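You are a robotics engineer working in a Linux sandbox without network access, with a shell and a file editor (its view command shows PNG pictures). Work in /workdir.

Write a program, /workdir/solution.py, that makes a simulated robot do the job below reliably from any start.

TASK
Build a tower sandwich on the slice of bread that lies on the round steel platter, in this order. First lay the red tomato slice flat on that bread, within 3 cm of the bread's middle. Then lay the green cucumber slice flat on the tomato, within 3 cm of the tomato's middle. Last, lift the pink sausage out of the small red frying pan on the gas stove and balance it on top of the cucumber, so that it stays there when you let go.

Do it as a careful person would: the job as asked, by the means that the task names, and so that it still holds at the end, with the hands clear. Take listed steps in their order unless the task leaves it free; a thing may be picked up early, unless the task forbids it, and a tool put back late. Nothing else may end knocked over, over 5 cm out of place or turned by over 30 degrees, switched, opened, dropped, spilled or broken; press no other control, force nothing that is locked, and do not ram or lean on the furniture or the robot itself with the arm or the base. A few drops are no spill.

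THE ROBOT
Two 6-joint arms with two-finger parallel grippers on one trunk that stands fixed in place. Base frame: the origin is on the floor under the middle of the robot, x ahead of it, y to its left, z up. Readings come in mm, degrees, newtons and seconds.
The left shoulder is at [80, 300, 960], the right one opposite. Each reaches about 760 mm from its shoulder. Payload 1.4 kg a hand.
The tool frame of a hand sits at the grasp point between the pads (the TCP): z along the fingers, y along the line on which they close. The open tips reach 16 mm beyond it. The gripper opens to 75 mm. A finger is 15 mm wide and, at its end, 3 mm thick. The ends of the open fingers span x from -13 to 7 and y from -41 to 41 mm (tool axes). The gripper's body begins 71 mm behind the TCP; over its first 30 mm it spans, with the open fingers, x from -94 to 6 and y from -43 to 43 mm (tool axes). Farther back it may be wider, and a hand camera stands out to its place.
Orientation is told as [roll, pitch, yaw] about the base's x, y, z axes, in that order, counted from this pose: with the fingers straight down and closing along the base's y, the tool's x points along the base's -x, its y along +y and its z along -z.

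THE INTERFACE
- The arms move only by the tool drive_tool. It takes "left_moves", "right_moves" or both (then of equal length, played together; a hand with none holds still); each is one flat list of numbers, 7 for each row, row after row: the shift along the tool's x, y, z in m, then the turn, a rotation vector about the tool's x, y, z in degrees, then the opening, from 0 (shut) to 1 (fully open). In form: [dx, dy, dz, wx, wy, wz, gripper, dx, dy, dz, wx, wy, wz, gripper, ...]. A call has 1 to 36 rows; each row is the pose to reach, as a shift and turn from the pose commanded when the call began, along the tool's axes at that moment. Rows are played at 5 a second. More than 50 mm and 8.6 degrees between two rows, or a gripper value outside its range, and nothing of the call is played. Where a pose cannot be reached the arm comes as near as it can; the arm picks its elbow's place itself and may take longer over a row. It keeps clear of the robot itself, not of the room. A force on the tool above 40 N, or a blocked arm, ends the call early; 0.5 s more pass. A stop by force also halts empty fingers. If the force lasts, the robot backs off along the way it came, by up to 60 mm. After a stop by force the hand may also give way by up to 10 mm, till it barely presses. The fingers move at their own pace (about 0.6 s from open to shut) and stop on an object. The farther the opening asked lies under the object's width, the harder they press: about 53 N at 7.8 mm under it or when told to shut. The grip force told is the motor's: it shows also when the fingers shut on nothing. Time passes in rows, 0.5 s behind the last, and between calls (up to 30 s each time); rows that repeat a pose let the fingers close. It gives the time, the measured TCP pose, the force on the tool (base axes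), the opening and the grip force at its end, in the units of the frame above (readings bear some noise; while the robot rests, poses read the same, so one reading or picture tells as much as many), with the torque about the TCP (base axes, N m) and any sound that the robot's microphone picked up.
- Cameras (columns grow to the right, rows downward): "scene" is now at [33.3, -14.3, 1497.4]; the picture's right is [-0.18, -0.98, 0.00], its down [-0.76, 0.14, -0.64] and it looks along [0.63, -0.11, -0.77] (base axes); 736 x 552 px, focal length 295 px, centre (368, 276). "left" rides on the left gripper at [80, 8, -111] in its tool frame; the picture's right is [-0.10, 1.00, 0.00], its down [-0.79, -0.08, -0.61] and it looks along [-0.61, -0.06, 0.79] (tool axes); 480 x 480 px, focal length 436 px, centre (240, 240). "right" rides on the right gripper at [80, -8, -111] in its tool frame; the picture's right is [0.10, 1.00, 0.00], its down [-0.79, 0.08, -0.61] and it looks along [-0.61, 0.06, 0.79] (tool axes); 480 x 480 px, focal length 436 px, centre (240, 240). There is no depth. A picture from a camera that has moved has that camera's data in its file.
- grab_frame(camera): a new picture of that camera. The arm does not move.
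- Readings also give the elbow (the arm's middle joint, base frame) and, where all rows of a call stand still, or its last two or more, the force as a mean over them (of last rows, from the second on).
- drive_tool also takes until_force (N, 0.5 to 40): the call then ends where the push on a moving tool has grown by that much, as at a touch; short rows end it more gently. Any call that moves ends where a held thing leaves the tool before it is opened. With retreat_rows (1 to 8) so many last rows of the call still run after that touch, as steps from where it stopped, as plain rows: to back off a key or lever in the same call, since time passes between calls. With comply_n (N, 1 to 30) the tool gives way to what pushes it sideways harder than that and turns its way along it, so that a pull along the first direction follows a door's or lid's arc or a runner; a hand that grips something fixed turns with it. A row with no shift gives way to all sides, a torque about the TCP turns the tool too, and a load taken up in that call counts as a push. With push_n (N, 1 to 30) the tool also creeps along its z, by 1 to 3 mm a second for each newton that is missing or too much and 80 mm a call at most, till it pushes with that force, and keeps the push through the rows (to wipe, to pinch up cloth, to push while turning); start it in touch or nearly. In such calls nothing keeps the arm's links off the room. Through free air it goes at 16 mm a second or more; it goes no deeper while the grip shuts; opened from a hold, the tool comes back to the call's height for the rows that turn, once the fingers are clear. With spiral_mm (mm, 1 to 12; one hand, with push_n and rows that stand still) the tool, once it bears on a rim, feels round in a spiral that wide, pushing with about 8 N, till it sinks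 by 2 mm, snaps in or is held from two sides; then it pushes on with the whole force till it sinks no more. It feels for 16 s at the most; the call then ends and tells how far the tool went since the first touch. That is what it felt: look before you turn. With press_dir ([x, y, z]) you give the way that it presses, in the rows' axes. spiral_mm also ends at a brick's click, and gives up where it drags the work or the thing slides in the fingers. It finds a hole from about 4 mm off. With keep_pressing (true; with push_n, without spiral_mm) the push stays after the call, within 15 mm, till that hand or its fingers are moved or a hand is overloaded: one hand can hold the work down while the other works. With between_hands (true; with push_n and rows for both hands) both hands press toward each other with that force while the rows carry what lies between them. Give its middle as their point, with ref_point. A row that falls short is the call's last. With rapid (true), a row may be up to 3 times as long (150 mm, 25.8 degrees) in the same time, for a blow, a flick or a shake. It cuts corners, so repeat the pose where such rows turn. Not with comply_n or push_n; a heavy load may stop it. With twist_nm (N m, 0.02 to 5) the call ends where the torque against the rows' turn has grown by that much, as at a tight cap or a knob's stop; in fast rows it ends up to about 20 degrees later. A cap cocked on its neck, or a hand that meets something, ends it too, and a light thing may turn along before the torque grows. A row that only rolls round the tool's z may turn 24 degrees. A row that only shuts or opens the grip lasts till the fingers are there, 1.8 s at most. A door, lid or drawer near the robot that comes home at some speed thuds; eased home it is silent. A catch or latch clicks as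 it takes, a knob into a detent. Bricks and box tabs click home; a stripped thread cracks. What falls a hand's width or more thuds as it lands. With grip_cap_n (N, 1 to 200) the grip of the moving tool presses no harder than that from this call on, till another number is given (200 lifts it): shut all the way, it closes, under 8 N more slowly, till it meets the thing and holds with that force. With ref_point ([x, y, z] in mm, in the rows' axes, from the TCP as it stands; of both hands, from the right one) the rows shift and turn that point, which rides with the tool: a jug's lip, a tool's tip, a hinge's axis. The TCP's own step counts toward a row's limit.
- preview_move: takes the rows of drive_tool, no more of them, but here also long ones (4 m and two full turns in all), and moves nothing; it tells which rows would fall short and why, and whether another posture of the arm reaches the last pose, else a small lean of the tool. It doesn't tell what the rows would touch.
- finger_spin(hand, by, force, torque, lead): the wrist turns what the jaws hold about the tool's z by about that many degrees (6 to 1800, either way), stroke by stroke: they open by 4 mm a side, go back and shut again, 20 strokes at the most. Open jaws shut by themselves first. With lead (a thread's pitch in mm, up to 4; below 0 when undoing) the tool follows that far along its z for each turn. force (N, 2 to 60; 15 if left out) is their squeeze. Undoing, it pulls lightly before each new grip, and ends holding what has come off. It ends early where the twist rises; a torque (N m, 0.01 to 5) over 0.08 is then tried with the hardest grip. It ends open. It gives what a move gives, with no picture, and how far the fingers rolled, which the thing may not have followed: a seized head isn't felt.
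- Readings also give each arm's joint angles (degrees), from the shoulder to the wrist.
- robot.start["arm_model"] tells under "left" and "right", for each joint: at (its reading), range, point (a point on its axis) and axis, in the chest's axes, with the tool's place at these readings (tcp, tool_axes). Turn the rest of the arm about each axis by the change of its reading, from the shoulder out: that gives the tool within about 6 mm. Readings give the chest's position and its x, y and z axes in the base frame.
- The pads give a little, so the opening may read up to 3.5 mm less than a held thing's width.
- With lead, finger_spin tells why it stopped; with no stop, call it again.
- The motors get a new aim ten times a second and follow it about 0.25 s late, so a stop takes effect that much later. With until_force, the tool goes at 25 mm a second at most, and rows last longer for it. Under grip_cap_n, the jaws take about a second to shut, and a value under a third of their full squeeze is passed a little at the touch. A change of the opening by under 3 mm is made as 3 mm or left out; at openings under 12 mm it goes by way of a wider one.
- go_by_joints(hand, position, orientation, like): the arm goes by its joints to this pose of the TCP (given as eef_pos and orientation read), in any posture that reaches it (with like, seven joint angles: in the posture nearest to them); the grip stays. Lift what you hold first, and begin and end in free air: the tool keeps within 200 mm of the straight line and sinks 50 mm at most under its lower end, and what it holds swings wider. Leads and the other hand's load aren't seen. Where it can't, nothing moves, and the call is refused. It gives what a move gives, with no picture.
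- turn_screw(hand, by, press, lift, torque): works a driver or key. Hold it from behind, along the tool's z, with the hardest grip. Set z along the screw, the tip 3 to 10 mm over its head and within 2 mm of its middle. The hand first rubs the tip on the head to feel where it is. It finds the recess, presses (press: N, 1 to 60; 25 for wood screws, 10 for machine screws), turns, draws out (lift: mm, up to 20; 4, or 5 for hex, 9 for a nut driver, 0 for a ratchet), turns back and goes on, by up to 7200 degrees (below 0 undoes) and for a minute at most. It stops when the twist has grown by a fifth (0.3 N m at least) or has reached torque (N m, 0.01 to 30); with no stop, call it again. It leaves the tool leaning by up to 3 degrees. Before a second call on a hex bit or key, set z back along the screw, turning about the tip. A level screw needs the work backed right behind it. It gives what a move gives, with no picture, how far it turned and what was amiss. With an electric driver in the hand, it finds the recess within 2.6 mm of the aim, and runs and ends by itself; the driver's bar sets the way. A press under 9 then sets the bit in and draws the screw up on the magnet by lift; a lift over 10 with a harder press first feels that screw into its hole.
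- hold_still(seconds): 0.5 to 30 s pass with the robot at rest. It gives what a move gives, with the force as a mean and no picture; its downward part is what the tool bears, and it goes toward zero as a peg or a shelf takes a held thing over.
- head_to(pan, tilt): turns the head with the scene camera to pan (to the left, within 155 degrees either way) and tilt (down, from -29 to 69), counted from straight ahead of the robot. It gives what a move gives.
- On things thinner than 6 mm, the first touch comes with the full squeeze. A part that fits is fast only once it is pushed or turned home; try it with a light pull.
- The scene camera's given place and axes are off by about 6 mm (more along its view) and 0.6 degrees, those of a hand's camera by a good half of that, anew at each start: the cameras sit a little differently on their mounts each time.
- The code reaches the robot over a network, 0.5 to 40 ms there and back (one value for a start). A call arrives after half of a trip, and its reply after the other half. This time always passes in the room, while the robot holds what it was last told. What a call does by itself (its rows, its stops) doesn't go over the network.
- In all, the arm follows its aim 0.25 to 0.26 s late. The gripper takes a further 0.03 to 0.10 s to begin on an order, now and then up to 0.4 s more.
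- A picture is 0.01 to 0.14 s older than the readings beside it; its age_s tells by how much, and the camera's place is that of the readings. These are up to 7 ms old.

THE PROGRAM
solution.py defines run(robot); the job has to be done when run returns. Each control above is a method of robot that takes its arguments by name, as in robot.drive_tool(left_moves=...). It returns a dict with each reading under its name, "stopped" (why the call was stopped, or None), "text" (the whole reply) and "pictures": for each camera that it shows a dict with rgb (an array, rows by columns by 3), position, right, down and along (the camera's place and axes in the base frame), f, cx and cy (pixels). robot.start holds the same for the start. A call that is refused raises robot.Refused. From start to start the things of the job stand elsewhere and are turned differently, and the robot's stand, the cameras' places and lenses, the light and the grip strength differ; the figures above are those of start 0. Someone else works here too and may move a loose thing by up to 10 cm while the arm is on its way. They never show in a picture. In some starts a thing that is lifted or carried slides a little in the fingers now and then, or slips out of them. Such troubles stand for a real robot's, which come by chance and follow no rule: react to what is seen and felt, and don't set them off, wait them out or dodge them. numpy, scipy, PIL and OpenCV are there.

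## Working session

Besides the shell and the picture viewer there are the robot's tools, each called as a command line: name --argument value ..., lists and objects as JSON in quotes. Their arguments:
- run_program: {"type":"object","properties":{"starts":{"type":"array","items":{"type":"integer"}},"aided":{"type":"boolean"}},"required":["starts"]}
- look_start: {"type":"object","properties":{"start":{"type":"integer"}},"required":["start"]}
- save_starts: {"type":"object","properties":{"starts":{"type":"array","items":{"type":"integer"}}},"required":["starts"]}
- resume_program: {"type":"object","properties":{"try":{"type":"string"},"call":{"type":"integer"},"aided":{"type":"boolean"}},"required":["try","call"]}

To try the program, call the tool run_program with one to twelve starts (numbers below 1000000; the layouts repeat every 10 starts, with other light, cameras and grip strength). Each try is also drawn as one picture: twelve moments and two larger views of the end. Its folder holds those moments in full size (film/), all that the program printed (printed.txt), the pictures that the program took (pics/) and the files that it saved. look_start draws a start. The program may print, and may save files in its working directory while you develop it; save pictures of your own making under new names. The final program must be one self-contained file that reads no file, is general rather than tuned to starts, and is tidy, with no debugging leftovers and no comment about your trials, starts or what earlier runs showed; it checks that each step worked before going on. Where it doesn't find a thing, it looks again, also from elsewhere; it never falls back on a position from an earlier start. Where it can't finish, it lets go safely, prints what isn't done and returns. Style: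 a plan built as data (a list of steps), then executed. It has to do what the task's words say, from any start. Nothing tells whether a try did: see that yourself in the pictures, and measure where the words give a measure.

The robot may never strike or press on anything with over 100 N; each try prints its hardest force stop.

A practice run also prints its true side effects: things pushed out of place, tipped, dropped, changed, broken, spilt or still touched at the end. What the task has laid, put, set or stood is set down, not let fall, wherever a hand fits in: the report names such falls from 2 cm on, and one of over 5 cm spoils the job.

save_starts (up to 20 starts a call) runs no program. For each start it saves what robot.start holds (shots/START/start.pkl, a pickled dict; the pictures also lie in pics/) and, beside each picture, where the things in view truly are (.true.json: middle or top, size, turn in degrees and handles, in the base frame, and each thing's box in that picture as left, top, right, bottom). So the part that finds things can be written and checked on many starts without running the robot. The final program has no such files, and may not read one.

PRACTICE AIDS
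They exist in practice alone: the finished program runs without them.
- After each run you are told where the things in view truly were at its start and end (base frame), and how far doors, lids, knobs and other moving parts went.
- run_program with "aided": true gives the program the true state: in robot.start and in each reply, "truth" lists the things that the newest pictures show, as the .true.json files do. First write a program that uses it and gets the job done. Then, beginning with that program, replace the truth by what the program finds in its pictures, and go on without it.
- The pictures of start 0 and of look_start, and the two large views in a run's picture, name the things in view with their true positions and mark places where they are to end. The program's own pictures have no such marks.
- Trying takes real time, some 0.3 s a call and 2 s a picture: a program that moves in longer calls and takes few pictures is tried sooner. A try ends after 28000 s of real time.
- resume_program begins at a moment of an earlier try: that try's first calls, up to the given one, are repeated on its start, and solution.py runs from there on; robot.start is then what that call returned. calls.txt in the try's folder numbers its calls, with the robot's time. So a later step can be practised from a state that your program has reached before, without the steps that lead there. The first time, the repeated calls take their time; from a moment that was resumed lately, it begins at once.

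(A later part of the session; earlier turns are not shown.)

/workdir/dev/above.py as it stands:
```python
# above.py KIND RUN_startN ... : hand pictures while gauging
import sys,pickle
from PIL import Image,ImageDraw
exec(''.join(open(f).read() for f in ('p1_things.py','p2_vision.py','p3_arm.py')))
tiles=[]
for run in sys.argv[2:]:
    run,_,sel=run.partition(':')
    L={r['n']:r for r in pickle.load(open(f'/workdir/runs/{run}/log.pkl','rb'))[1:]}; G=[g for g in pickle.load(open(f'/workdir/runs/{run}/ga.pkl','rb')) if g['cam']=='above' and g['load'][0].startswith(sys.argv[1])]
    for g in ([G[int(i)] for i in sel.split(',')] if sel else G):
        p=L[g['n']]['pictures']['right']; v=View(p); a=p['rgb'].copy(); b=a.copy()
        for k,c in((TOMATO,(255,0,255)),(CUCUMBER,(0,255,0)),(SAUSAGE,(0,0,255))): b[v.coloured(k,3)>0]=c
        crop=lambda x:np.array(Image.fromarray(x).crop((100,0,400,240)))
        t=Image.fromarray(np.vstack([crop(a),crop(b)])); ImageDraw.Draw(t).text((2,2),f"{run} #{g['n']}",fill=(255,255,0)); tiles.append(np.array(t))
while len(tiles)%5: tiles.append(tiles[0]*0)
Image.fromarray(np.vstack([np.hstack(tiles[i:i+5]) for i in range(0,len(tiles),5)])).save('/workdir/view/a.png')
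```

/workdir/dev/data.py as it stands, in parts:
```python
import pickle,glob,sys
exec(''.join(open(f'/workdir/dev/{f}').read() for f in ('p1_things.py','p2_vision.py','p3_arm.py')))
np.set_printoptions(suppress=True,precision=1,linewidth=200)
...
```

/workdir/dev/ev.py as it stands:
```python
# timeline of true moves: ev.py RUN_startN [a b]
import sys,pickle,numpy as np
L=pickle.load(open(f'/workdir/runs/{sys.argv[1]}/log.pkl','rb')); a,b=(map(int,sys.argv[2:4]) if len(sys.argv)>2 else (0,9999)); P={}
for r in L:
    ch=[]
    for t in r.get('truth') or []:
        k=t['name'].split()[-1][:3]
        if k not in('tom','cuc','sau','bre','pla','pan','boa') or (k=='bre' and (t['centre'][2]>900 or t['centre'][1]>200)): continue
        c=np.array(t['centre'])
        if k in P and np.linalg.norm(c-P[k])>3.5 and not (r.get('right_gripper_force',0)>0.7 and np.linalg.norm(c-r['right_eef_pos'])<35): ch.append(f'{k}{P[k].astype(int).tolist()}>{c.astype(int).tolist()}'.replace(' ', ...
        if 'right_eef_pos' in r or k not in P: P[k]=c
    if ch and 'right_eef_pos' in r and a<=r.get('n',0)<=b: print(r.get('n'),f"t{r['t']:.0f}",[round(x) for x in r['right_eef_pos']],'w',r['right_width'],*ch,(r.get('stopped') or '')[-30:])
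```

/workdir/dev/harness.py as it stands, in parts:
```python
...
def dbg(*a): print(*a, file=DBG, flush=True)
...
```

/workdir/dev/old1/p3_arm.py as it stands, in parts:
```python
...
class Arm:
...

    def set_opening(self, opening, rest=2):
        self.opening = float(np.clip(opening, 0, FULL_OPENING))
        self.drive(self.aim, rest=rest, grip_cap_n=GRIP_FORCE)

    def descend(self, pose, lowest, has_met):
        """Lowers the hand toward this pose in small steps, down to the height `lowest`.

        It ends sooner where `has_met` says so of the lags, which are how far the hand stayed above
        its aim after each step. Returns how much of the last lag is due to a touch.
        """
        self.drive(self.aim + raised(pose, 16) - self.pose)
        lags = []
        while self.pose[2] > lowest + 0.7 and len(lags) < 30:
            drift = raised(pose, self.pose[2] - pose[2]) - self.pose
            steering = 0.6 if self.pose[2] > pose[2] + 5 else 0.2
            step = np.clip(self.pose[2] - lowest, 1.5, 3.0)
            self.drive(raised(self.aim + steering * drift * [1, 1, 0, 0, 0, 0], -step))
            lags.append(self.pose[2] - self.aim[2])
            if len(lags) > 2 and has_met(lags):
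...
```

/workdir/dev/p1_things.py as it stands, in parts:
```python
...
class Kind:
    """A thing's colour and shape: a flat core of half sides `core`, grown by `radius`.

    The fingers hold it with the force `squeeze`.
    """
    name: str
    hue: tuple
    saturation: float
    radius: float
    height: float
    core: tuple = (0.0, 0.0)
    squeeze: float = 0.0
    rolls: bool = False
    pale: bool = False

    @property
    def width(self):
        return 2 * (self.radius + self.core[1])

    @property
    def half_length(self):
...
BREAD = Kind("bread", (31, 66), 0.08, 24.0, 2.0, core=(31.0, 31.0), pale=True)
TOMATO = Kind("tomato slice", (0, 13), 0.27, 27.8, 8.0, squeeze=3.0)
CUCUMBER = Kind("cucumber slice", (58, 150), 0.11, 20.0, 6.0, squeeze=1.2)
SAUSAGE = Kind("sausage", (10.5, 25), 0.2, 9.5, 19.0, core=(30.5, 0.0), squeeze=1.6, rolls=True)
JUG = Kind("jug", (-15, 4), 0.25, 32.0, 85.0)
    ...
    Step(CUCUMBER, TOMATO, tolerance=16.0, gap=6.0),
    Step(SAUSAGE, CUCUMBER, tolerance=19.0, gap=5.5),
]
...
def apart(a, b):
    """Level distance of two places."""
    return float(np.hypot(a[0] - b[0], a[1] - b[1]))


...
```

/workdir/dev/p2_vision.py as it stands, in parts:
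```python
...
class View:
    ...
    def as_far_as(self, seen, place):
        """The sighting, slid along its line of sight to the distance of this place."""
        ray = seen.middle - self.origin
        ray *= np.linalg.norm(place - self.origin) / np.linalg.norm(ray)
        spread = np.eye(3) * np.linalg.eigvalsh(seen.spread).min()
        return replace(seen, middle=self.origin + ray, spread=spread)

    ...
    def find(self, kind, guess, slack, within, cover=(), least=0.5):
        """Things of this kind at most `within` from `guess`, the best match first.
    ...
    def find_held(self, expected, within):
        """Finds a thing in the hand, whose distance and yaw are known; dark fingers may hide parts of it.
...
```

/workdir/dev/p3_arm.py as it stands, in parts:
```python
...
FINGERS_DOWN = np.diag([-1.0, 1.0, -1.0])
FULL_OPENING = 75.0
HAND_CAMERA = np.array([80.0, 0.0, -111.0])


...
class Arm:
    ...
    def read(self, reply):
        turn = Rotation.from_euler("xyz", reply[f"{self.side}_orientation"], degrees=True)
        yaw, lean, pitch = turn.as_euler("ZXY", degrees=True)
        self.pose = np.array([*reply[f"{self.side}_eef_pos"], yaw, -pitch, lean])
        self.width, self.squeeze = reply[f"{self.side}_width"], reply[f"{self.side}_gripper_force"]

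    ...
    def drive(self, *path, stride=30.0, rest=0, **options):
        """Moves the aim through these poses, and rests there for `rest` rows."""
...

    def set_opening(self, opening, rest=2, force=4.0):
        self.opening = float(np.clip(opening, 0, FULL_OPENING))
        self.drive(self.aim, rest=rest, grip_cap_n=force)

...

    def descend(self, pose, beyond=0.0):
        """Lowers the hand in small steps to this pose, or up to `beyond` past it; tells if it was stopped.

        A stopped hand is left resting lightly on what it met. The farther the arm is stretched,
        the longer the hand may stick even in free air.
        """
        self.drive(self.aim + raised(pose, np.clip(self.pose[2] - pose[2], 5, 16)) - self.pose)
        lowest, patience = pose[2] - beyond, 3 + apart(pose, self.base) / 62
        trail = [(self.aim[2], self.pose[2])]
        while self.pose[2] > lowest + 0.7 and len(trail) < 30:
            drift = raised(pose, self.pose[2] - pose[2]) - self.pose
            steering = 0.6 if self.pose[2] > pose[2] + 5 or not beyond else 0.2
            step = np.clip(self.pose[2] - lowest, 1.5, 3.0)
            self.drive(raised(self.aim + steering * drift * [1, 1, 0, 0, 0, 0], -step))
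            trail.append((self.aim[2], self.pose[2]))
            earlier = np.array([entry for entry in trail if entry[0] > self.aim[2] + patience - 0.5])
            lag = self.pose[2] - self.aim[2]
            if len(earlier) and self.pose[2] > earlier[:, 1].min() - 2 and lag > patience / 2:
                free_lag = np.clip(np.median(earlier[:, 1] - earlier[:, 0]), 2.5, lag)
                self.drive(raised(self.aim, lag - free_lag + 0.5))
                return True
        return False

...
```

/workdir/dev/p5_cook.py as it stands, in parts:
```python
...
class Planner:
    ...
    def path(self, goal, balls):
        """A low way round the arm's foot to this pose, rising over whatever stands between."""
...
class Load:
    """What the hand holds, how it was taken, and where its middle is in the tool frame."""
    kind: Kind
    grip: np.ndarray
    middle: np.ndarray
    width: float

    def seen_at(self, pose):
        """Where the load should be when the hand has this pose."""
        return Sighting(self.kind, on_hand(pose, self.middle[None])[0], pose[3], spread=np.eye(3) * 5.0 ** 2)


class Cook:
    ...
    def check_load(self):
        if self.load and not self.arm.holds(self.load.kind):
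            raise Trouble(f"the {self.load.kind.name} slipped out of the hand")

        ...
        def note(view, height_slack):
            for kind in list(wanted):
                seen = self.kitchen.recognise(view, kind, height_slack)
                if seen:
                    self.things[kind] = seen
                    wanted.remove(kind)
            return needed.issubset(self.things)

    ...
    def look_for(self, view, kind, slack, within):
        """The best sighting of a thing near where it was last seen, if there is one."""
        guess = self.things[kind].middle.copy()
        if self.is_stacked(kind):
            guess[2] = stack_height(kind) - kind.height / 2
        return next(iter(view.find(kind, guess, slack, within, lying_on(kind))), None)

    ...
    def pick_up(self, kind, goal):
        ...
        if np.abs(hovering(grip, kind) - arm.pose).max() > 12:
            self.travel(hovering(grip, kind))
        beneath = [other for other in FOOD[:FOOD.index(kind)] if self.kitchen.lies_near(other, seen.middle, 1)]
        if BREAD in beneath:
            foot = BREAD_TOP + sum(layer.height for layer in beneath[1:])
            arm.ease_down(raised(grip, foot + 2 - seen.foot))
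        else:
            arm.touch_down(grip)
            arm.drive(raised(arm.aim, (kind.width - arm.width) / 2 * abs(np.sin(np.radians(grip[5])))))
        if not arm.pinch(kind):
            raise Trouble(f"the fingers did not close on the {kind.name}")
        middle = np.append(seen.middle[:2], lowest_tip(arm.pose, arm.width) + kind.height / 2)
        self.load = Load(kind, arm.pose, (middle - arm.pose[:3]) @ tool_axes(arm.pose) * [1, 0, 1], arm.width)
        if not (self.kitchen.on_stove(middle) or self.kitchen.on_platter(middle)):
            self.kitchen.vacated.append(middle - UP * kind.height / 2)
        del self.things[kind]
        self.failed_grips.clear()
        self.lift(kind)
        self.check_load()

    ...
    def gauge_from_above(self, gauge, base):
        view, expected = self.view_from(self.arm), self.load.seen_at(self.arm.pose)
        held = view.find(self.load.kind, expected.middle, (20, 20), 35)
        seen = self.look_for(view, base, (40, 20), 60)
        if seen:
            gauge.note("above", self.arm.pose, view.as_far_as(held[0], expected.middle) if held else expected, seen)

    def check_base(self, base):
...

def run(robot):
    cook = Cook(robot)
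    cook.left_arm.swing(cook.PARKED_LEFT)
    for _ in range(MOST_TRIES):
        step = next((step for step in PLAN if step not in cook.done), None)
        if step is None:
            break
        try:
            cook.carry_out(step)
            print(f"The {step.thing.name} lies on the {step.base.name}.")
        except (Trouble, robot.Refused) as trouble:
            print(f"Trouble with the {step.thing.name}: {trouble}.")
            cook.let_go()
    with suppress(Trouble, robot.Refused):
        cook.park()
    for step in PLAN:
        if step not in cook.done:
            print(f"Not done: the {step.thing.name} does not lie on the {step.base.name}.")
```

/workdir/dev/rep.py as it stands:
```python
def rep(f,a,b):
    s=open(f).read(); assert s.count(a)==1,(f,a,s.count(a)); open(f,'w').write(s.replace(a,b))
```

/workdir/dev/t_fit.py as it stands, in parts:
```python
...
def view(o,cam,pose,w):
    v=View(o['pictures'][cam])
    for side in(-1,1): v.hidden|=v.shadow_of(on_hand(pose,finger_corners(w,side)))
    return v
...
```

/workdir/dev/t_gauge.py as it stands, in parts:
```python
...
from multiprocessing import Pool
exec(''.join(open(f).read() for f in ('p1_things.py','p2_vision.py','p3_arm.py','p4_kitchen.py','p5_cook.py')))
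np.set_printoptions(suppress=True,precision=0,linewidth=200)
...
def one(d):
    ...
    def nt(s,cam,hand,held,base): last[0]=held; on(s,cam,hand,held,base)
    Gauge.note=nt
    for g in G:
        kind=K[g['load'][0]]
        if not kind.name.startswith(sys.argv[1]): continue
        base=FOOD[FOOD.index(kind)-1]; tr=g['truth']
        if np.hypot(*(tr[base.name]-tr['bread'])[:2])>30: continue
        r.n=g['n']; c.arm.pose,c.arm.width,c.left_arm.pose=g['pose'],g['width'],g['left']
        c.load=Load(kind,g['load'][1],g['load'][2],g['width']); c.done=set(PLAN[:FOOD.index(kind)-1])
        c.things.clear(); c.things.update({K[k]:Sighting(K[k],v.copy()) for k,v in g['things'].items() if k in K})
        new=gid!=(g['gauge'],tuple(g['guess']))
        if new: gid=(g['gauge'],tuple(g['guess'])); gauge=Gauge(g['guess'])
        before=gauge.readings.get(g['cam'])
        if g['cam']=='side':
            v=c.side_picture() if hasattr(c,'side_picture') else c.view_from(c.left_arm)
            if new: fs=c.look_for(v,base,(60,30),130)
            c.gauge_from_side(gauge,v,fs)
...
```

View /workdir/view/a.png

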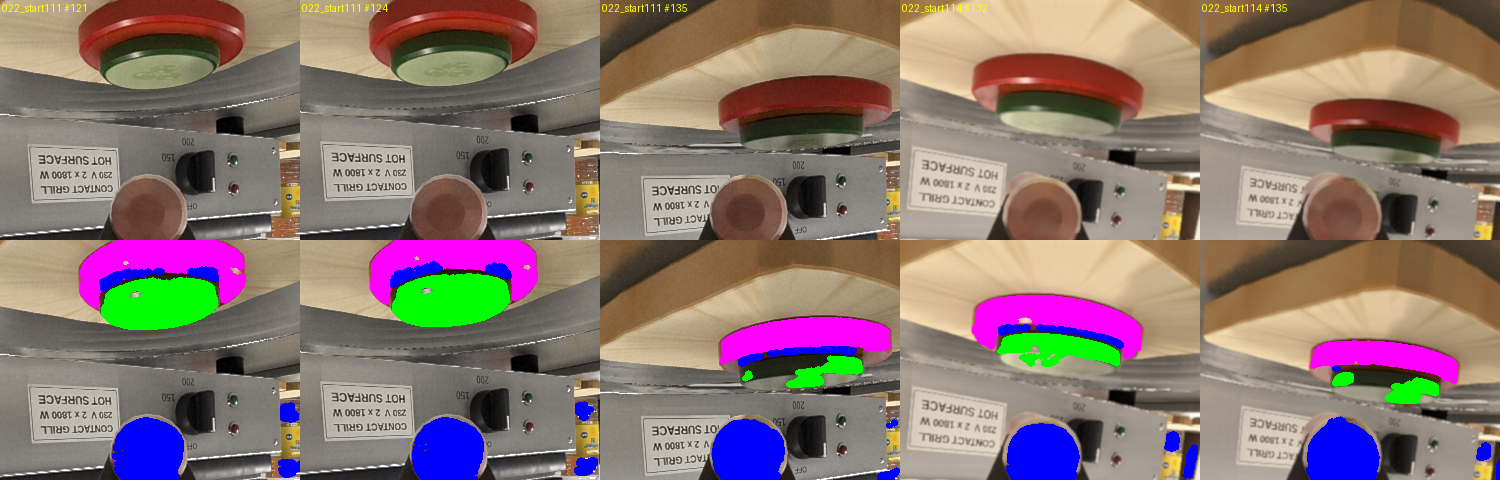

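```bash
cd /workdir/dev; sed -i 's/+f.\/{getattr(last\[0\],"dip","")}.//' t_gauge.py; for k in tom cuc sau; do python3 t_gauge.py $k 020 021 022 -q; done; cp p5_cook.py /tmp/p5_a.py
python3 - <<'E'
import sys; sys.path.insert(0,'/workdir/dev')
from rep import rep
rep('/workdir/dev/p5_cook.py','''        held = view.find(self.load.kind, expected.middle, (20, 20), 35)
        seen = self.look_for(view, base, (40, 20), 60)
        if seen:
            gauge.note("above", self.arm.pose, view.as_far_as(held[0], expected.middle) if held else expected, seen)
''','''        seen = self.look_for(view, base, (40, 20), 60)
        if seen:
            gauge.note("above", self.arm.pose, view.find_held(expected, 14) or expected, seen)
''')
E
echo; for k in tom cuc sau; do python3 t_gauge.py $k 020 021 022 -q; done
```

```text
side 58 mean [ 0.5 -2.3  2.3] sd [ 3.8  3.4 25.5] max [13.5 13.  98.2]
above 57 mean [-0.7  2.2  5.2] sd [1.7 1.4 2.9] max [ 4.5  5.5 14.2]
all 24 mean [ 1.7  1.3 -1.8] sd [2.7 1.8 2.8] max [7.3 5.  6.5]
side 59 mean [1.  0.3 4.5] sd [ 1.7  1.3 10.4] max [ 3.9  3.4 25.3]
above 67 mean [-0.6  0.1 -0.5] sd [1.2 1.4 3.5] max [3.4 3.2 7.1]
all 26 mean [-0.6  0.2 -0.6] sd [1.2 1.  1.1] max [3.7 1.9 3.2]
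side 61 mean [ 0.3  1.  16.8] sd [ 2.8  1.4 13. ] max [11.8  3.7 46. ]
above 59 mean [ 1.3  2.5 12.7] sd [5.6 4.2 9.3] max [25.1 10.4 44.1]
all 45 mean [ 0.9 -2.6 -0.5] sd [3.1 6.3 3.2] max [ 7.4 23.7  7.4]

side 58 mean [ 0.5 -2.3  2.3] sd [ 3.8  3.4 25.5] max [13.5 13.  98.2]
above 57 mean [-0.9  1.3  5.3] sd [1.6 1.6 2.9] max [ 3.9  5.7 14.4]
all 24 mean [ 1.2  1.5 -2.1] sd [2.6 1.9 2.9] max [7.  5.1 6.2]
side 59 mean [1.  0.3 4.5] sd [ 1.7  1.3 10.4] max [ 3.9  3.4 25.3]
above 67 mean [-0.7  0.2 -0.5] sd [1.3 1.4 3.6] max [3.9 3.4 7.3]
all 26 mean [-0.6  0.3 -0.5] sd [1.3 1.1 1.1] max [3.7 2.7 3.2]
side 61 mean [ 0.3  1.  16.8] sd [ 2.8  1.4 13. ] max [11.8  3.7 46. ]
above 59 mean [-1.5  3.4 12.5] sd [2.4 5.8 9.3] max [ 8.9 13.3 44.1]
all 45 mean [1.8 0.7 0.6] sd [2.7 2.7 3.8] max [7.1 7.7 8.4]
```

```bash
cd /workdir/dev; python3 t_gauge.py sau 021 022 | cut -c1-200; cp p5_cook.py /tmp/p5_b.py; cp /tmp/p5_a.py p5_cook.py
python3 - <<'E'
import sys; sys.path.insert(0,'/workdir/dev')
from rep import rep
rep('/workdir/dev/p5_cook.py','''        held = view.find(self.load.kind, expected.middle, (20, 20), 35)
''','''        held = view.find(self.load.kind, expected.middle, (20, 20), 35)
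        held = [h for h in held if np.linalg.norm(view.as_far_as(h, expected.middle).middle - expected.middle) < 14]
''')
E
python3 t_gauge.py sau 020 021 022 -q
```

```text
021_start0 t57 | s[-2,-1,-1].5 a[-2,-2,14].7=(3,1,-1) s[-2,-0,0].5 a[-1,-3,16].7=(2,0,-1)
021_start3 t31 | s[-1,1,20].6 a[-2,7,8].7=(4,4,3) s[-1,2,20].6 a[-2,6,7].7=(4,2,3)
021_start4 t61 | s[1,0,21].4 a[1,-8,8].7=(-2,-3,-6) | s[2,-2,20].5 a[-0,-5,10].7=(-2,-1,-5) s[2,-1,20].5 a[0,-5,11].7=(-2,-2,-4)
021_start5 t61 | s[-6,-0,46].4 a[-1,1,22].7=(7,-2,-3) s[-6,1,45].4 a[-1,2,24].7=(6,-2,-2) s[-0,-1,44].4 a[-2,-0,19].7=(2,-1,-4) s[1,1,44].4 a[-0,0,24].8=(-0,-3,-2) | s[-12,1,32].3 a[-1,-10,5].6=(3,-3,
021_start8 t23 | s[5,3,26].6 a[-4,10,10].6=(3,5,6) s[2,3,27].5 a[-2,9,3].6=(4,3,5)
021_start9 t31 | s[0,1,5].6 a[-5,7,9].6=(3,5,3) s[0,0,5].6 a[-4,5,10].7=(3,4,2)
021_start102 t33 | s[1,1,9].6 a[-2,5,7].6=(1,3,3) s[-0,1,8].6 a[-1,3,5].7=(1,1,2)
021_start107 t45 | s[1,2,23].5 a[-1,6,12].7=(2,2,3) s[1,1,24].5 a[-2,5,13].7=(2,2,2)
022_start110 t54 | s[-3,-2,-17].5 a[-5,-2,12].7=(4,5,-2) s[-2,-2,-15].5 a[-3,-5,13].7=(3,2,-4)
022_start111 t55 | s[--] a[-2,-2,8].7=(4,2,-3) | s[-3,2,12].6 a[-2,2,9].7=(4,2,2) s[-2,0,10].6 a[--]=(4,3,2)
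022_start112 t30 | s[1,2,19].6 a[0,5,11].7=(2,1,3) s[-1,1,19].6 a[-0,6,12].7=(3,1,2)
022_start113 t34 | s[-1,0,13].6 a[-2,5,10].7=(3,3,1) s[0,1,12].6 a[-2,4,9].7=(2,2,2)
022_start114 t60 | s[4,0,17].4 a[-0,-5,5].8=(-4,-2,-4) | s[3,-1,17].5 a[-5,3,38].7=(-2,2,-0) s[2,0,19].5 a[--]=(-2,-0,0) | s[2,1,18].6 a[-4,10,16].7=(4,2,4) s[0,-1,18].6 a[-1,8,27].6=(3,0,1) s[1,-1,15
022_start115 t59 | s[2,2,32].4 a[9,2,-8].4=(-3,-8,0) s[2,2,31].4 a[6,4,-6].5=(-2,-5,2)
022_start116 t48 | s[0,2,16].5 a[-4,4,14].7=(3,3,2) s[-0,1,15].5 a[-3,3,16].7=(2,2,2)
022_start117 t45 | s[5,3,23].6 a[0,12,9].7=(0,1,8) s[3,2,24].6 a[-1,11,9].7=(1,2,6)
022_start118 t27 | s[2,4,26].6 a[-1,11,10].8=(4,2,5) s[2,3,26].6 a[-1,11,10].7=(5,2,5)
022_start119 t35 | s[-1,3,21].6 a[-2,9,33].6=(6,3,2) | s[-1,2,25].6 a[-4,4,32].6=(4,3,1) s[-1,3,26].6 a[-5,13,26].6=(7,6,6)
side 48 mean [ 0.3  0.8 18.4] sd [ 3.   1.4 12.9] max [11.8  3.7 46. ]
above 48 mean [-1.4  3.4 12.6] sd [2.5 5.9 8.9] max [ 8.9 13.3 37.8]
all 37 mean [1.9 0.3 0.5] sd [2.7 2.9 3.8] max [7.1 7.7 8.4]
side 61 mean [ 0.3  1.  16.8] sd [ 2.8  1.4 13. ] max [11.8  3.7 46. ]
above 59 mean [-0.3  1.4 12.9] sd [2.7 5.8 9.1] max [ 9.8 20.7 44.1]
all 45 mean [ 0.9 -1.  -0.4] sd [3.  2.7 2.6] max [7.3 9.9 7.2]
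```

```bash
cd /workdir/dev; python3 t_gauge.py sau 022 | grep '11[457]' | cut -c1-150; cp /tmp/p5_b.py p5_cook.py; sed -i 's/view.find_held(expected, 14) or expected/expected/' p5_cook.py; python3 t_gauge.py sau 020 021 022 -q; cp /tmp/p5_b.py p5_cook.py; python3 above.py sau 022_start115:0 022_start117:1 022_start118:1 022_start119:0,2
```

```text
022_start114 t60 | s[4,0,17].4 a[-0,-3,4].6=(-4,-2,-2) | s[3,-1,17].5 a[-4,4,38].6=(-2,1,-1) s[2,0,19].5 a[--]=(-2,-2,-0) | s[2,1,18].6 a[-4,3,18].0=(
022_start115 t59 | s[2,2,32].4 a[7,1,-8].9=(-3,-6,1) s[2,2,31].4 a[6,2,-6].9=(-2,-6,1)
022_start117 t45 | s[5,3,23].6 a[3,4,11].0=(-3,-3,2) s[3,2,24].6 a[2,3,11].0=(-2,-2,2)
side 61 mean [ 0.3  1.  16.8] sd [ 2.8  1.4 13. ] max [11.8  3.7 46. ]
above 59 mean [-1.5 -1.5 13.4] sd [3.1 4.7 9.1] max [ 9.8 20.7 44.1]
all 45 mean [-0.3 -1.6 -1.8] sd [3.1 3.  1.8] max [6.7 9.9 7.2]
```

View /workdir/view/a.png

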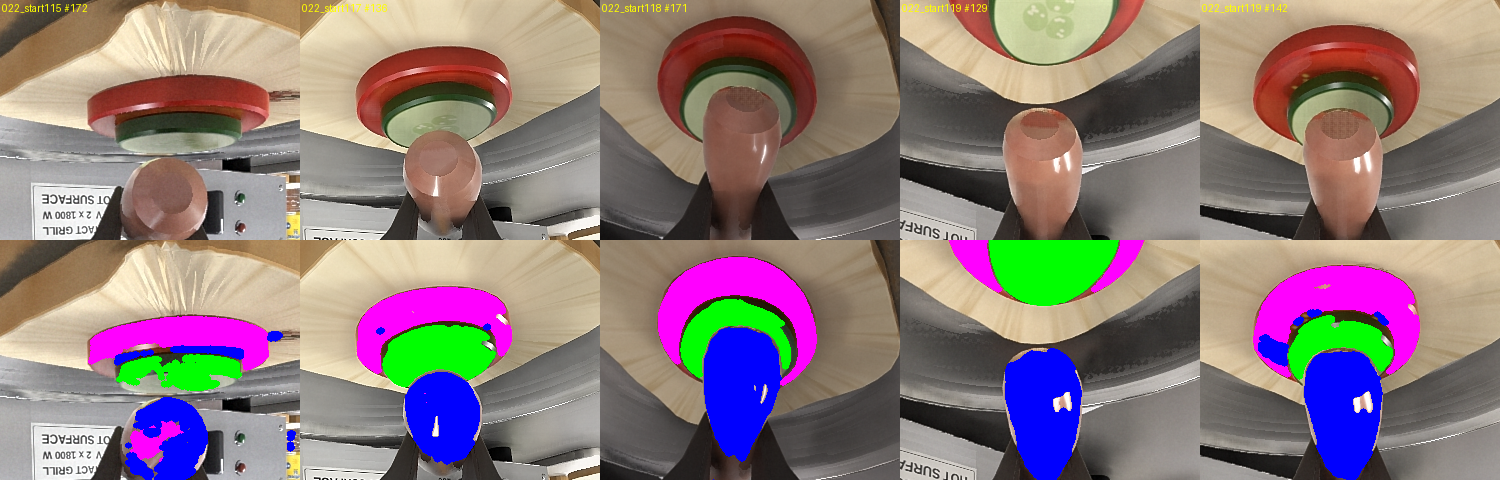

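```bash
cd /workdir/dev; for w in 0.5 0.65; do cp /tmp/p5_b.py p5_cook.py; python3 - <<E
import sys; sys.path.insert(0,'/workdir/dev')
from rep import rep
rep('/workdir/dev/p5_cook.py','''            gauge.note("above", self.arm.pose, view.find_held(expected, 14) or expected, seen)
''','''            held = view.find_held(expected, 14) or expected
            gauge.note("above", self.arm.pose, replace(held, middle=$w*held.middle+(1-$w)*expected.middle), seen)
''')
E
for k in sau cuc; do python3 t_gauge.py $k 020 021 022 -q | tail -2; done; done
```

```text
above 59 mean [-1.5  1.  12.9] sd [2.1 4.7 9.2] max [ 6.  15.9 44.1]
all 45 mean [ 0.8  0.4 -0.6] sd [2.4 1.9 2.9] max [ 6.9  5.  10. ]
above 67 mean [-1.1  0.4 -0.6] sd [1.5 1.7 3.7] max [4.2 5.1 7.4]
all 26 mean [-0.4  0.7 -0.3] sd [1.  1.4 1.5] max [2.4 3.3 6. ]
above 59 mean [-1.5  1.7 12.8] sd [2.  4.9 9.2] max [ 5.  14.4 44.1]
all 45 mean [ 1.1  0.5 -0.3] sd [2.4 2.  3.1] max [6.8 4.8 9.5]
above 67 mean [-0.9  0.3 -0.6] sd [1.4 1.5 3.6] max [4.2 3.7 7.3]
all 26 mean [-0.5  0.6 -0.3] sd [1.  1.2 1.4] max [2.3 2.7 5.2]
```

```bash
cd /workdir/dev; cp /tmp/p5_b.py p5_cook.py; python3 - <<E
import sys; sys.path.insert(0,'/workdir/dev')
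from rep import rep
rep('/workdir/dev/p5_cook.py','''            gauge.note("above", self.arm.pose, view.find_held(expected, 14) or expected, seen)
''','''            held = view.find_held(expected, 14) or expected
            gauge.note("above", self.arm.pose, replace(held, middle=(held.middle + expected.middle) / 2), seen)
''')
E
python3 t_gauge.py sau 020 021 022 | sed -E 's/ s\[[^]]*\](\.[0-9])?//g; s/a\[([^]]*)\](\.[0-9])?=/ \1/g' | cut -c1-170
```

```text
020_start0 t55 |  --(-9,-0,-4) |  -5,-9,44(-2,2,-5)  --(-3,2,-4)
020_start1 t55 |  -1,-1,8(3,0,0)  -2,-4,4(2,1,-1)
020_start3 t30 |  1,3,8(2,-1,1)  -0,3,10(2,0,1)
020_start6 t49 |  -4,4,12(2,3,2)  -3,4,11(2,2,2)
020_start8 t22 |  0,2,5(-2,-0,1)  0,1,10(-1,-1,0)
020_start9 t31 |  -3,3,11(1,2,2)  -1,4,14(2,1,2)
021_start0 t57 |  -2,-2,14(3,2,-1)  -1,-4,16(2,0,-1)
021_start3 t31 |  -1,4,8(3,2,2)  -0,3,8(2,0,1)
021_start4 t61 |  0,-5,7(-1,-2,-4) |  -1,-2,9(-1,0,-3)  -0,-2,10(-2,-1,-3)
021_start5 t61 |  -5,-2,22(7,2,-4)  -5,-1,24(7,1,-3)  -6,-3,20(2,2,-5)  -4,-1,25(-0,-0,-3) |  -2,-15,7(1,-3,-8)  1,-16,3(1,-5,-10)
021_start8 t23 |  -3,4,11(-1,3,3)  -0,4,4(1,0,2)
021_start9 t31 |  -5,5,9(2,4,2)  -4,3,10(2,4,1)
021_start102 t33 |  0,4,7(1,0,2)  1,2,5(1,-1,1)
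021_start107 t45 |  1,2,12(0,-1,0)  0,1,14(1,-0,-0)
022_start110 t54 |  -4,-3,12(4,4,-3)  -2,-5,13(3,2,-4)
022_start111 t55 |  -2,-0,8(5,2,-2) |  -2,2,9(4,2,2)  --(4,3,2)
022_start112 t30 |  1,2,11(0,-1,1)  1,2,13(2,-0,0)
022_start113 t34 |  -3,4,11(3,3,1)  -3,2,10(1,2,1)
022_start114 t60 |  -0,-5,4(-4,-2,-3) |  -5,3,38(-2,2,-1)  --(-2,-0,0) |  -3,7,17(2,1,2)  -0,5,27(1,-1,-1)  -1,7,19(2,1,1) |  -2,7,3(-0,3,5) |  -1,-0,16(-2,-2,-1)  0,-0,1
022_start115 t59 |  3,-1,-8(-2,-2,-0)  1,1,-6(-2,-1,1)
022_start116 t48 |  -5,4,14(3,4,2)  -5,3,16(2,3,2)
022_start117 t45 |  1,5,11(-2,-1,3)  0,4,11(-1,-0,2)
022_start118 t27 |  1,4,11(0,-1,2)  1,4,11(1,-1,2)
022_start119 t35 |  -1,8,34(5,2,1) |  -3,4,32(3,2,0)  -3,8,27(4,3,3)
side 61 mean [ 0.3  1.  16.8] sd [ 2.8  1.4 13. ] max [11.8  3.7 46. ]
above 59 mean [-1.5  1.  12.9] sd [2.1 4.7 9.2] max [ 6.  15.9 44.1]
all 45 mean [ 0.8  0.4 -0.6] sd [2.4 1.9 2.9] max [ 6.9  5.  10. ]
```

```bash
cd /workdir/dev; cat > slip2.py <<'E'
import sys,glob,pickle,re,numpy as np
for d in sorted(glob.glob('/workdir/runs/0[12]*')):
    try: L=pickle.load(open(d+'/log.pkl','rb'))[1:]
    except Exception: continue
    D=[r for r in L if r['call']=='drive_tool']
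    for i,r in enumerate(D):
        if r['stopped'] and 'left the tool' in r['stopped']:
            g=lambda r:next((t['centre'] for t in r.get('truth') or [] if 'tomato' in t['name']),None)
            print(d[14:],r['n'],r['stopped'][:20],'|',' '.join(f"t{x['t']:.1f} w{x['right_width']} g{x['right_gripper_force']};" for x in D[i-2:i+2]),r['right_eef_pos'],g(r),g(D[i+1]))
E
python3 slip2.py | cut -c1-260; grep -B3 -A1 'left the tool' ../runs/022_start115/debug.txt ../runs/022_start111/debug.txt | grep PATH; python3 - <<'E'
import pickle
L=pickle.load(open('/workdir/runs/022_start115/log.pkl','rb'))[1:]
print([r['text'] for r in L if r.get('stopped')][0][:700])
E
```

```text
014_start0 31 stopped in row 5 (ri | t49.5 w74.9 g0.1; t51.2 w59.9 g0.1; t53.3 w47.7 g4.6; t54.4 w47.7 g4.7; [411.1, -432.2, 815.2] [410.0, -435.0, 804.0] [410.0, -435.0, 804.0]
014_start0 131 stopped in row 5 (ri | t201.7 w67.6 g0.1; t204.2 w43.5 g0.1; t205.3 w38.5 g8.9; t206.5 w38.5 g8.7; [419.6, -217.7, 829.3] [466.0, -27.0, 835.0] [466.0, -27.0, 835.0]
014_start0 166 stopped in row 4 (ri | t263.3 w68.5 g0.1; t265.6 w44.2 g0.1; t266.9 w38.5 g8.9; t268.0 w38.5 g9.7; [413.3, -215.4, 830.1] [466.0, -26.0, 835.0] [466.0, -26.0, 835.0]
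014_start0 200 stopped in row 4 (ri | t324.1 w68.5 g0.0; t326.4 w44.4 g0.2; t327.7 w38.4 g8.8; t328.8 w38.4 g9.1; [416.4, -214.4, 829.7] [466.0, -26.0, 835.0] [466.0, -26.0, 835.0]
014_start0 235 stopped in row 4 (ri | t380.8 w68.5 g0.0; t383.1 w44.2 g0.1; t384.3 w38.4 g9.5; t385.5 w38.4 g9.0; [416.3, -214.2, 830.0] [466.0, -26.0, 835.0] [466.0, -26.0, 835.0]
014_start2 25 stopped in row 5 (ri | t34.6 w75.0 g0.1; t36.3 w59.8 g0.1; t38.3 w47.6 g4.4; t39.4 w47.8 g5.1; [356.5, -493.0, 817.4] [362.0, -493.0, 804.0] [362.0, -493.0, 804.0]
014_start2 148 stopped in row 5 (ri | t182.1 w47.9 g0.0; t184.6 w24.0 g0.0; t187.6 w11.6 g4.3; t188.7 w11.6 g4.0; [630.4, -345.0, 912.2] [369.0, -25.0, 835.0] [369.0, -25.0, 835.0]
014_start2 173 stopped in row 5 (ri | t222.5 w46.6 g0.0; t225.0 w21.4 g0.0; t228.1 w12.6 g2.3; t229.3 w12.6 g1.9; [625.3, -346.1, 915.8] [369.0, -25.0, 835.0] [369.0, -25.0, 835.0]
014_start2 199 stopped in row 2 (ri | t263.8 w46.6 g0.2; t266.1 w22.4 g0.1; t267.9 w10.9 g3.1; t269.0 w10.9 g3.5; [623.1, -349.2, 917.2] [369.0, -25.0, 835.0] [369.0, -25.0, 835.0]
014_start4 28 stopped in row 5 (ri | t41.5 w75.1 g0.1; t43.3 w60.3 g0.0; t45.8 w47.7 g4.8; t46.9 w47.7 g5.1; [490.0, -455.8, 821.5] [493.0, -452.0, 804.0] [493.0, -452.0, 804.0]
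014_start4 108 stopped in row 4 (ri | t144.9 w67.3 g0.0; t147.3 w43.7 g0.1; t148.5 w38.5 g9.1; t149.6 w38.5 g9.2; [415.9, -161.8, 834.3] [466.0, 24.0, 835.0] [466.0, 24.0, 835.0]
014_start7 115 stopped in row 5 (ri | t154.9 w46.5 g0.0; t157.4 w21.5 g0.0; t159.3 w12.0 g4.8; t160.4 w12.0 g4.0; [673.4, -290.7, 915.6] [418.0, 23.0, 835.0] [418.0, 23.0, 835.0]
014_start7 140 stopped in row 4 (ri | t196.9 w46.9 g0.0; t199.4 w23.0 g0.2; t201.3 w11.6 g4.5; t202.4 w11.4 g4.0; [667.9, -291.9, 916.1] [418.0, 23.0, 835.0] [418.0, 23.0, 835.0]
014_start7 166 stopped in row 4 (ri | t238.8 w47.3 g0.1; t241.4 w22.4 g0.1; t243.6 w12.5 g1.5; t244.8 w12.5 g2.0; [667.1, -294.2, 918.6] [418.0, 23.0, 835.0] [418.0, 23.0, 835.0]
014_start8 23 stopped in row 5 (ri | t33.9 w75.1 g0.1; t35.6 w60.3 g0.1; t37.9 w47.0 g5.3; t39.0 w47.0 g5.9; [221.9, -371.7, 815.8] [224.0, -367.0, 804.0] [224.0, -367.0, 804.0]
014_start8 98 stopped in row 5 (ri | t122.8 w68.1 g0.0; t125.1 w44.0 g0.0; t126.5 w38.5 g0.0; t127.6 w38.5 g0.1; [263.2, -161.9, 830.7] [319.0, 26.0, 835.0] [319.0, 26.0, 835.0]
014_start8 163 stopped in row 4 (ri | t213.1 w46.6 g0.1; t215.4 w22.6 g0.2; t217.6 w12.9 g1.9; t218.7 w12.9 g1.5; [587.4, -292.0, 923.9] [318.0, 26.0, 835.0] [318.0, 26.0, 835.0]
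020_start4 32 stopped in row 7 (ri | t46.1 w52.5 g2.0; t47.3 w52.2 g1.5; t49.2 w41.1 g0.1; t50.3 w24.8 g0.0; [478.0, -452.5, 849.1] [482.0, -451.0, 804.0] [482.0, -451.0, 804.0]
020_start4 66 stopped in row 6 (ri | t89.5 w52.5 g1.9; t91.4 w52.5 g1.3; t95.0 w20.7 g0.1; t96.2 w0.0 g7.5; [509.5, -351.6, 948.7] [497.0, -381.0, 804.0] [497.0, -381.0, 804.0]
020_start6 28 stopped in row 7 (ri | t39.9 w52.4 g1.7; t41.0 w52.2 g1.3; t44.0 w34.0 g0.0; t45.1 w19.1 g0.1; [373.0, -435.0, 849.3] [374.0, -434.0, 804.0] [374.0, -434.0, 804.0]
021_start102 31 stopped in row 27 (r | t42.7 w49.6 g3.3; t44.6 w49.6 g3.3; t52.6 w22.0 g0.1; t53.7 w0.0 g0.2; [367.6, -25.6, 882.6] [371.0, -25.0, 835.0] [371.0, -25.0, 835.0]
021_start107 31 stopped in row 27 (r | t45.1 w49.6 g2.8; t47.0 w49.6 g2.7; t55.0 w22.3 g0.0; t56.1 w0.0 g28.4; [422.6, 22.9, 883.0] [427.0, 16.0, 835.0] [427.0, 16.0, 835.0]
021_start5 298 stopped in row 2 (ri | t419.5 w67.8 g0.1; t420.2 w67.8 g0.1; t422.7 w46.2 g1.7; t423.8 w46.2 g1.3; [329.0, -25.4, 845.4] [360.0, -43.0, 845.0] [360.0, -43.0, 845.0]
022_start111 29 stopped in row 29 (r | t42.5 w51.6 g2.0; t44.4 w51.6 g2.6; t51.8 w38.5 g0.1; t53.0 w20.5 g0.0; [459.4, -27.0, 884.0] [459.0, -26.0, 835.0] [459.0, -26.0, 835.0]
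022_start115 36 stopped in row 25 (r | t45.7 w49.4 g3.2; t47.6 w49.4 g2.7; t54.8 w21.6 g0.2; t55.9 w0.0 g0.0; [464.2, -54.1, 885.5] [461.0, -105.0, 833.0] [461.0, -105.0, 833.0]
022_start118 27 stopped in row 5 (ri | t38.2 w53.4 g1.8; t39.4 w53.4 g1.9; t41.3 w33.2 g0.0; t42.5 w15.2 g0.0; [215.6, -373.1, 843.8] [219.0, -368.0, 804.0] [219.0, -368.0, 804.0]
../runs/022_start115/debug.txt-PATH 27 zmax 959.0
../runs/022_start111/debug.txt-PATH 29 zmax 1001.0
t: 54.8
left_eef_pos: [405.5, 103.2, 949.9]
left_orientation: [0.4, -41.2, -64.8]
left_ft_force: [0.9, 0.2, 0.2]
left_torque: [0.02, 0.0, 0.01]
left_width: 75.0
left_gripper_force: 0.0
left_joint angles: [22.4, 6.7, 0.0, 110.0, 30.2, 64.0, -34.4]
left_elbow: [107.0, 281.1, 1222.0]
right_eef_pos: [464.2, -54.1, 885.5]
right_orientation: [-0.5, -13.4, 31.8]
right_ft_force: [-5.3, -2.6, -0.8]
right_torque: [-0.02, -0.05, -0.02]
right_width: 21.6
right_gripper_force: 0.2
right_joint angles: [31.5, 45.6, 0.0, 61.6, 59.4, 90.4, -0.3]
right_elbow: [238.1, -190.8, 1144.9]
right joints allow a turn about the tool's z of: [120.0, -120.0]
chest position: [0.0, 0.1, 959.9]
chest axes: [[1.0, 0.0, 0.0], 
```

```bash
cd /workdir/dev; for d in ../runs/022_start11*; do echo -n "${d: -3} "; for k in tom cuc sau; do grep -m1 -B7 "PINCH $k" $d/debug.txt | grep ' at ' | tail -5 | awk '{for(i=1;i<=NF;i++) if($i=="w") printf "%s/%s ", $(i+1), $NF}'; echo -n '| '; done; echo; done
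```

```text
110 75.0/0.0 75.0/0.0 63.0/0.2 51.0/2.6 51.0/3.2 | 66.8/0.1 66.8/0.2 45.8/0.1 40.2/2.5 40.2/1.9 | 47.0/0.1 47.0/0.0 26.0/0.1 16.4/1.9 16.4/1.5 | 
111 75.0/0.1 75.0/0.0 62.0/0.0 51.6/1.9 51.6/2.0 | 68.9/0.0 68.9/0.1 48.0/0.0 41.2/0.7 41.2/1.1 | 48.0/0.0 48.0/0.2 27.1/0.0 14.8/2.6 14.8/2.5 | 
112 75.0/0.0 75.0/0.0 62.9/0.1 50.8/2.9 50.8/2.3 | 67.0/0.0 67.0/0.0 45.7/0.5 39.8/4.1 39.8/4.3 | 47.8/0.1 47.8/0.0 26.7/0.1 17.2/1.3 17.0/1.2 | 
113 75.0/0.0 75.0/0.1 62.9/0.0 50.8/1.9 50.8/2.1 | 66.7/0.0 66.7/0.0 45.6/0.0 40.0/3.6 40.0/3.3 | 48.0/0.2 48.0/0.1 27.0/0.0 17.4/1.4 17.4/1.3 | 
114 75.0/0.0 63.0/0.0 50.7/8.7 49.2/3.3 49.2/3.2 | 66.9/0.0 66.9/0.1 45.9/0.0 39.6/3.6 39.6/3.8 | 47.7/0.0 47.7/0.3 25.5/0.0 16.2/1.8 15.9/1.7 | 
115 75.0/0.1 63.4/0.0 51.0/11.5 49.4/3.5 49.4/3.2 | 66.4/0.1 66.4/0.1 45.4/0.0 40.0/3.7 40.0/3.1 | 48.0/0.0 48.0/0.1 27.0/0.0 17.4/1.6 17.4/1.8 | 
116 75.0/0.1 62.8/0.1 51.3/10.6 49.0/3.6 49.0/3.7 | 66.9/0.0 66.9/0.0 46.0/0.2 39.8/3.5 39.8/4.0 | 47.6/0.1 47.6/0.0 26.9/0.1 18.2/1.4 18.2/1.0 | 
117 74.9/0.0 62.9/0.0 50.3/11.1 49.0/4.0 49.0/3.7 | 68.0/0.1 68.0/0.0 47.0/0.1 40.5/2.5 40.5/2.3 | 48.0/0.1 48.0/0.0 27.0/0.1 15.5/1.9 15.4/1.8 | 
118 74.9/0.1 74.9/0.1 62.7/0.2 53.4/1.8 53.4/1.9 | 67.8/0.1 67.8/0.0 46.7/0.1 40.3/2.9 40.3/3.1 | 48.1/0.1 48.1/0.1 26.0/0.1 17.5/1.1 17.5/1.0 | 
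119 74.9/0.1 74.9/0.1 62.9/0.1 50.7/1.4 50.7/2.1 | 66.8/0.0 45.8/0.1 36.4/3.9 33.8/6.4 33.8/6.6 | 46.8/0.1 46.8/0.3 24.7/0.1 18.2/1.0 17.9/1.1 | 
```

```bash
cd /workdir/dev; python3 ev.py 022_start114 148 420 | cut -c1-170 | head -24; grep -n '^GRIP\|^DOWN\|^PINCH\|sight sau\|TROUBLE' ../runs/022_start114/debug.txt | sed -n '22,62p' | sed -E 's/ +/ /g; s/\{.*sau.: (\[[^]]*\]).*/\1/; s/\{.*//' | cut -c1-170
```

```text
150 t188 [459, -2, 871] w 24.9 cuc[466,24,841]>[464,28,841] sau[473,-1,854]>[474,-3,847] 
151 t190 [458, -2, 871] w 36.9 sau[474,-3,847]>[477,-8,845] 
152 t192 [441, -14, 920] w 36.9 sau[477,-8,845]>[489,-27,839] 
153 t193 [441, -15, 920] w 75.0 sau[489,-27,839]>[493,-34,837] 
154 t196 [434, 4, 930] w 75.0 sau[493,-34,837]>[497,-42,831] 
185 t240 [490, -33, 846] w 24.6 tom[469,24,835]>[469,20,834] bre[469,23,824]>[469,19,824] cuc[464,28,842]>[465,24,841] 
277 t369 [457, 20, 885] w 18.0 sau[464,15,859]>[463,12,855] 
316 t445 [457, 16, 906] w 11.1 cuc[475,4,840]>[467,-1,841] 
332 t460 [421, -165, 836] w 24.9 sau[415,-172,829]>[416,-168,825] 
333 t461 [421, -166, 836] w 36.9 sau[416,-168,825]>[414,-164,825] 
334 t463 [408, -170, 879] w 36.9 sau[414,-164,825]>[411,-156,824] 
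361 t501 [468, 8, 854] w 48.3 tom[470,21,834]>[475,16,834] bre[470,14,824]>[473,11,824] cuc[468,1,842]>[460,2,839] 
367 t513 [460, 1, 883] w 21.6 cuc[459,-3,838]>[448,-14,838] 
249:sight sausage [489.5 -38.7 852.2] y14 m1.00 err[-7.5 3.3 21.2]
250:GRIP [490.6 -36.8 863.5 13.6 21. -8. ]
254:sight sausage [488.6 -33.2 849.7] y10 m0.88 err[-8.4 8.8 18.7]
255:GRIP [489.7 -31.3 861. 15.2 21. -8. ]
272:DOWN [491.2 -32.8 847.2 14.9 22. -8. ] off [ 1.5 -1.5 -13.8] press 1.0 tip 826.3 [497.0, -42.0, 830.0]
277:PINCH sau True 20.7 1.3 moved [0. 1. 0.]
292:sight sausage [488.5 -39.8 852.5] y12 m1.00 err[-7.5 3.2 21.5]
293:GRIP [489.7 -37.9 863.8 11.6 21. -8. ]
297:sight sausage [485.3 -34.7 853.4] y8 m1.00 err[-10.7 8.3 22.4]
298:GRIP [486.5 -32.8 864.7 13.5 21. -8. ]
318:DOWN [486. -36.1 847.8 13.3 21.9 -8.3] off [ -0.5 -3.3 -16.9] press 1.0 tip 826.9 [496.0, -43.0, 831.0]
323:PINCH sau True 21.6 1.0 moved [0. 0. 0.]
338:sight sausage [487.6 -41.6 853.2] y10 m0.97 err[-7.4 2.4 21.2]
339:GRIP [488.8 -39.8 864.6 10.2 21. -8. ]
343:sight sausage [485.7 -35.6 852.3] y6 m0.93 err[-9.3 8.4 20.3]
344:GRIP [486.9 -33.8 863.6 11.4 21. -8. ]
362:DOWN [487.7 -36.3 847.8 11.2 21.3 -8.1] off [ 0.8 -2.5 -15.8] press 1.0 tip 826.9 [495.0, -44.0, 832.0]
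367:PINCH sau True 17.7 1.3 moved [-1. 1. -1.]
377:DOWN [449.3 29.7 887.6 40.7 19.9 -8.1] off [-5.1 1.6 -7.9] press 0.0 tip 870.1 [457.0, 23.0, 862.0]
386:DOWN [457. 23.5 892.1 40. 21.5 -8.2] off [-0.1 -0.8 -1.1] press 0.0 tip 874.5 [463.0, 19.0, 867.0]
395:DOWN [457.4 19.5 884.6 39.9 21.6 -8.3] off [-0.2 -0.1 -0.2] press 0.0 tip 867.0 [464.0, 15.0, 859.0]
425:sight sausage [468. 28. 856.6] y39 m0.90 err[ 5. 16. 1.6]
426:GRIP [469.5 29.2 864.5 38.8 18. 0. ]
430:sight sausage [462.3 20.1 865.7] y42 m0.83 err[-0.7 8.1 10.7]
431:GRIP [463.8 21.3 873.5 37.1 18. 0. ]
445:DOWN [464.7 22.7 863.6 36.7 18.8 0. ] off [0.9 1.4 0.2] press 0.0 tip 846.2 [463.0, 12.0, 855.0]
449:PINCH sau True 11.4 4.5 moved [ 0. 0. -2.]
470:DOWN [ 420.4 -165.4 837. 20.3 20.1 -0.2] off [-0. -0.2 -0.7] press 0.0 tip 819.5 [415.0, -172.0, 829.0]
496:GRIP [468.5 7. 860.3 36.9 21. 0. ]
501:GRIP [468.2 5.6 861. 36.8 21. 0. ]
515:DOWN [469.3 7.2 856.8 36.7 22.7 0. ] off [ 1.1 1.6 -0.6] press 0.0 tip 839.3 
522:PINCH cuc True 40.8 1.9 moved [-9. -4. -4.]
550:GRIP [444. -10.4 864.8 37. 21. 0. ]
555:GRIP [443.5 -10.7 864. 37. 21. 0. ]
566:DOWN [443.6 -10.4 850. 37. 22.7 -0. ] off [0.1 0.3 0.6] press 0.0 tip 832.5 
570:PINCH cuc True 41.1 0.9 moved [ 0. -1. 0.]
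596:DOWN [465.7 15.3 870.6 37.9 23.3 0. ] off [-0.2 -0.1 0.3] press 0.0 tip 853.1 
606:DOWN [464.9 13.9 859.4 37.9 23.3 0. ] off [-0.6 -0.4 -1.4] press 0.0 tip 841.9 
630:sight sausage [ 408.1 -151.1 836.5] y23 m0.97 err[-2.9 3.9 12.5]
631:GRIP [ 413.2 -152.9 849.4 23.2 0. 16. ]
635:sight sausage [ 413. -153.7 832.3] y24 m0.97 err[2. 1.3 8.3]
```

```bash
cd /workdir/dev; cat > /tmp/ed3.py <<'E'
import sys; sys.path.insert(0,'/workdir/dev')
from rep import rep
p1,p2,p3,p4,p5=['/workdir/dev/'+f for f in ('p1_things.py','p2_vision.py','p3_arm.py','p4_kitchen.py','p5_cook.py')]
rep(p1,'The fingers hold it with the force `squeeze`.','The fingers hold it, without harm, at the opening `pinched`.')
rep(p1,'    squeeze: float = 0.0\n','    pinched: float = 0.0\n')
rep(p1,'squeeze=3.0','pinched=49.5')
rep(p1,'squeeze=1.2','pinched=39.8')
rep(p1,'squeeze=1.6','pinched=15.8')
rep(p1,'tolerance=19.0','tolerance=15.0')
s=open(p3).read()
a=s.index('    def set_opening'); b=s.index('    def descend')
s=s[:a]+'''    def set_opening(self, opening, rest=2):
        self.opening = float(np.clip(opening, 0, FULL_OPENING))
        self.drive(self.aim, rest=rest, grip_cap_n=GRIP_CAP)

    def pinch(self, kind):
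        """Closes the fingers on a soft thing, only as far as it takes to hold it; tells if they do."""
        self.set_opening(kind.width + 7)
        play = np.clip(self.opening - self.width, -2, 2)
        self.set_opening(kind.pinched + play, rest=3)
        return any(self.holds() for _ in range(3)) and self.width < kind.width + 3

    def holds(self):
        """Whether the fingers feel something between them; if in doubt, they close a little more."""
        if self.squeeze < LEAST_GRIP:
            self.set_opening(self.opening - 3.2)
        return self.squeeze >= LEAST_GRIP and self.width > 4

'''+s[b:]
s=s.replace('FULL_OPENING = 75.0\n','FULL_OPENING = 75.0\nLEAST_GRIP, GRIP_CAP = 0.7, 6.0\n')
open(p3,'w').write(s)
rep(p5,'self.arm.holds(self.load.kind)','self.arm.holds()')
rep(p5,'(kind.width - arm.width) / 2','(kind.pinched - arm.width) / 2')
rep(p5,'''    middle: np.ndarray
    width: float
''','''    middle: np.ndarray
''')
rep(p5,''' * [1, 0, 1], arm.width)''',''' * [1, 0, 1])''')
rep('/workdir/dev/t_gauge.py',"g['load'][2],g['width'])","g['load'][2])")
rep('/workdir/dev/harness.py','def run(robot):','''_offset = offset
def offset(view, upper, lower):
    o = _offset(view, upper, lower); dbg('OFFSET', upper.kind.name[:3], f'{o:.0f} true {apart(TRUTH[upper.kind], TRUTH[lower.kind]):.0f} dz {TRUTH[upper.kind][2] - TRUTH[lower.kind][2]:.0f} m {upper.match:.1f} {lower.match:.1f}'); return o
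def run(robot):''')
E
python3 /tmp/ed3.py; ./build.sh
```

```text
1259 ../solution.py
```

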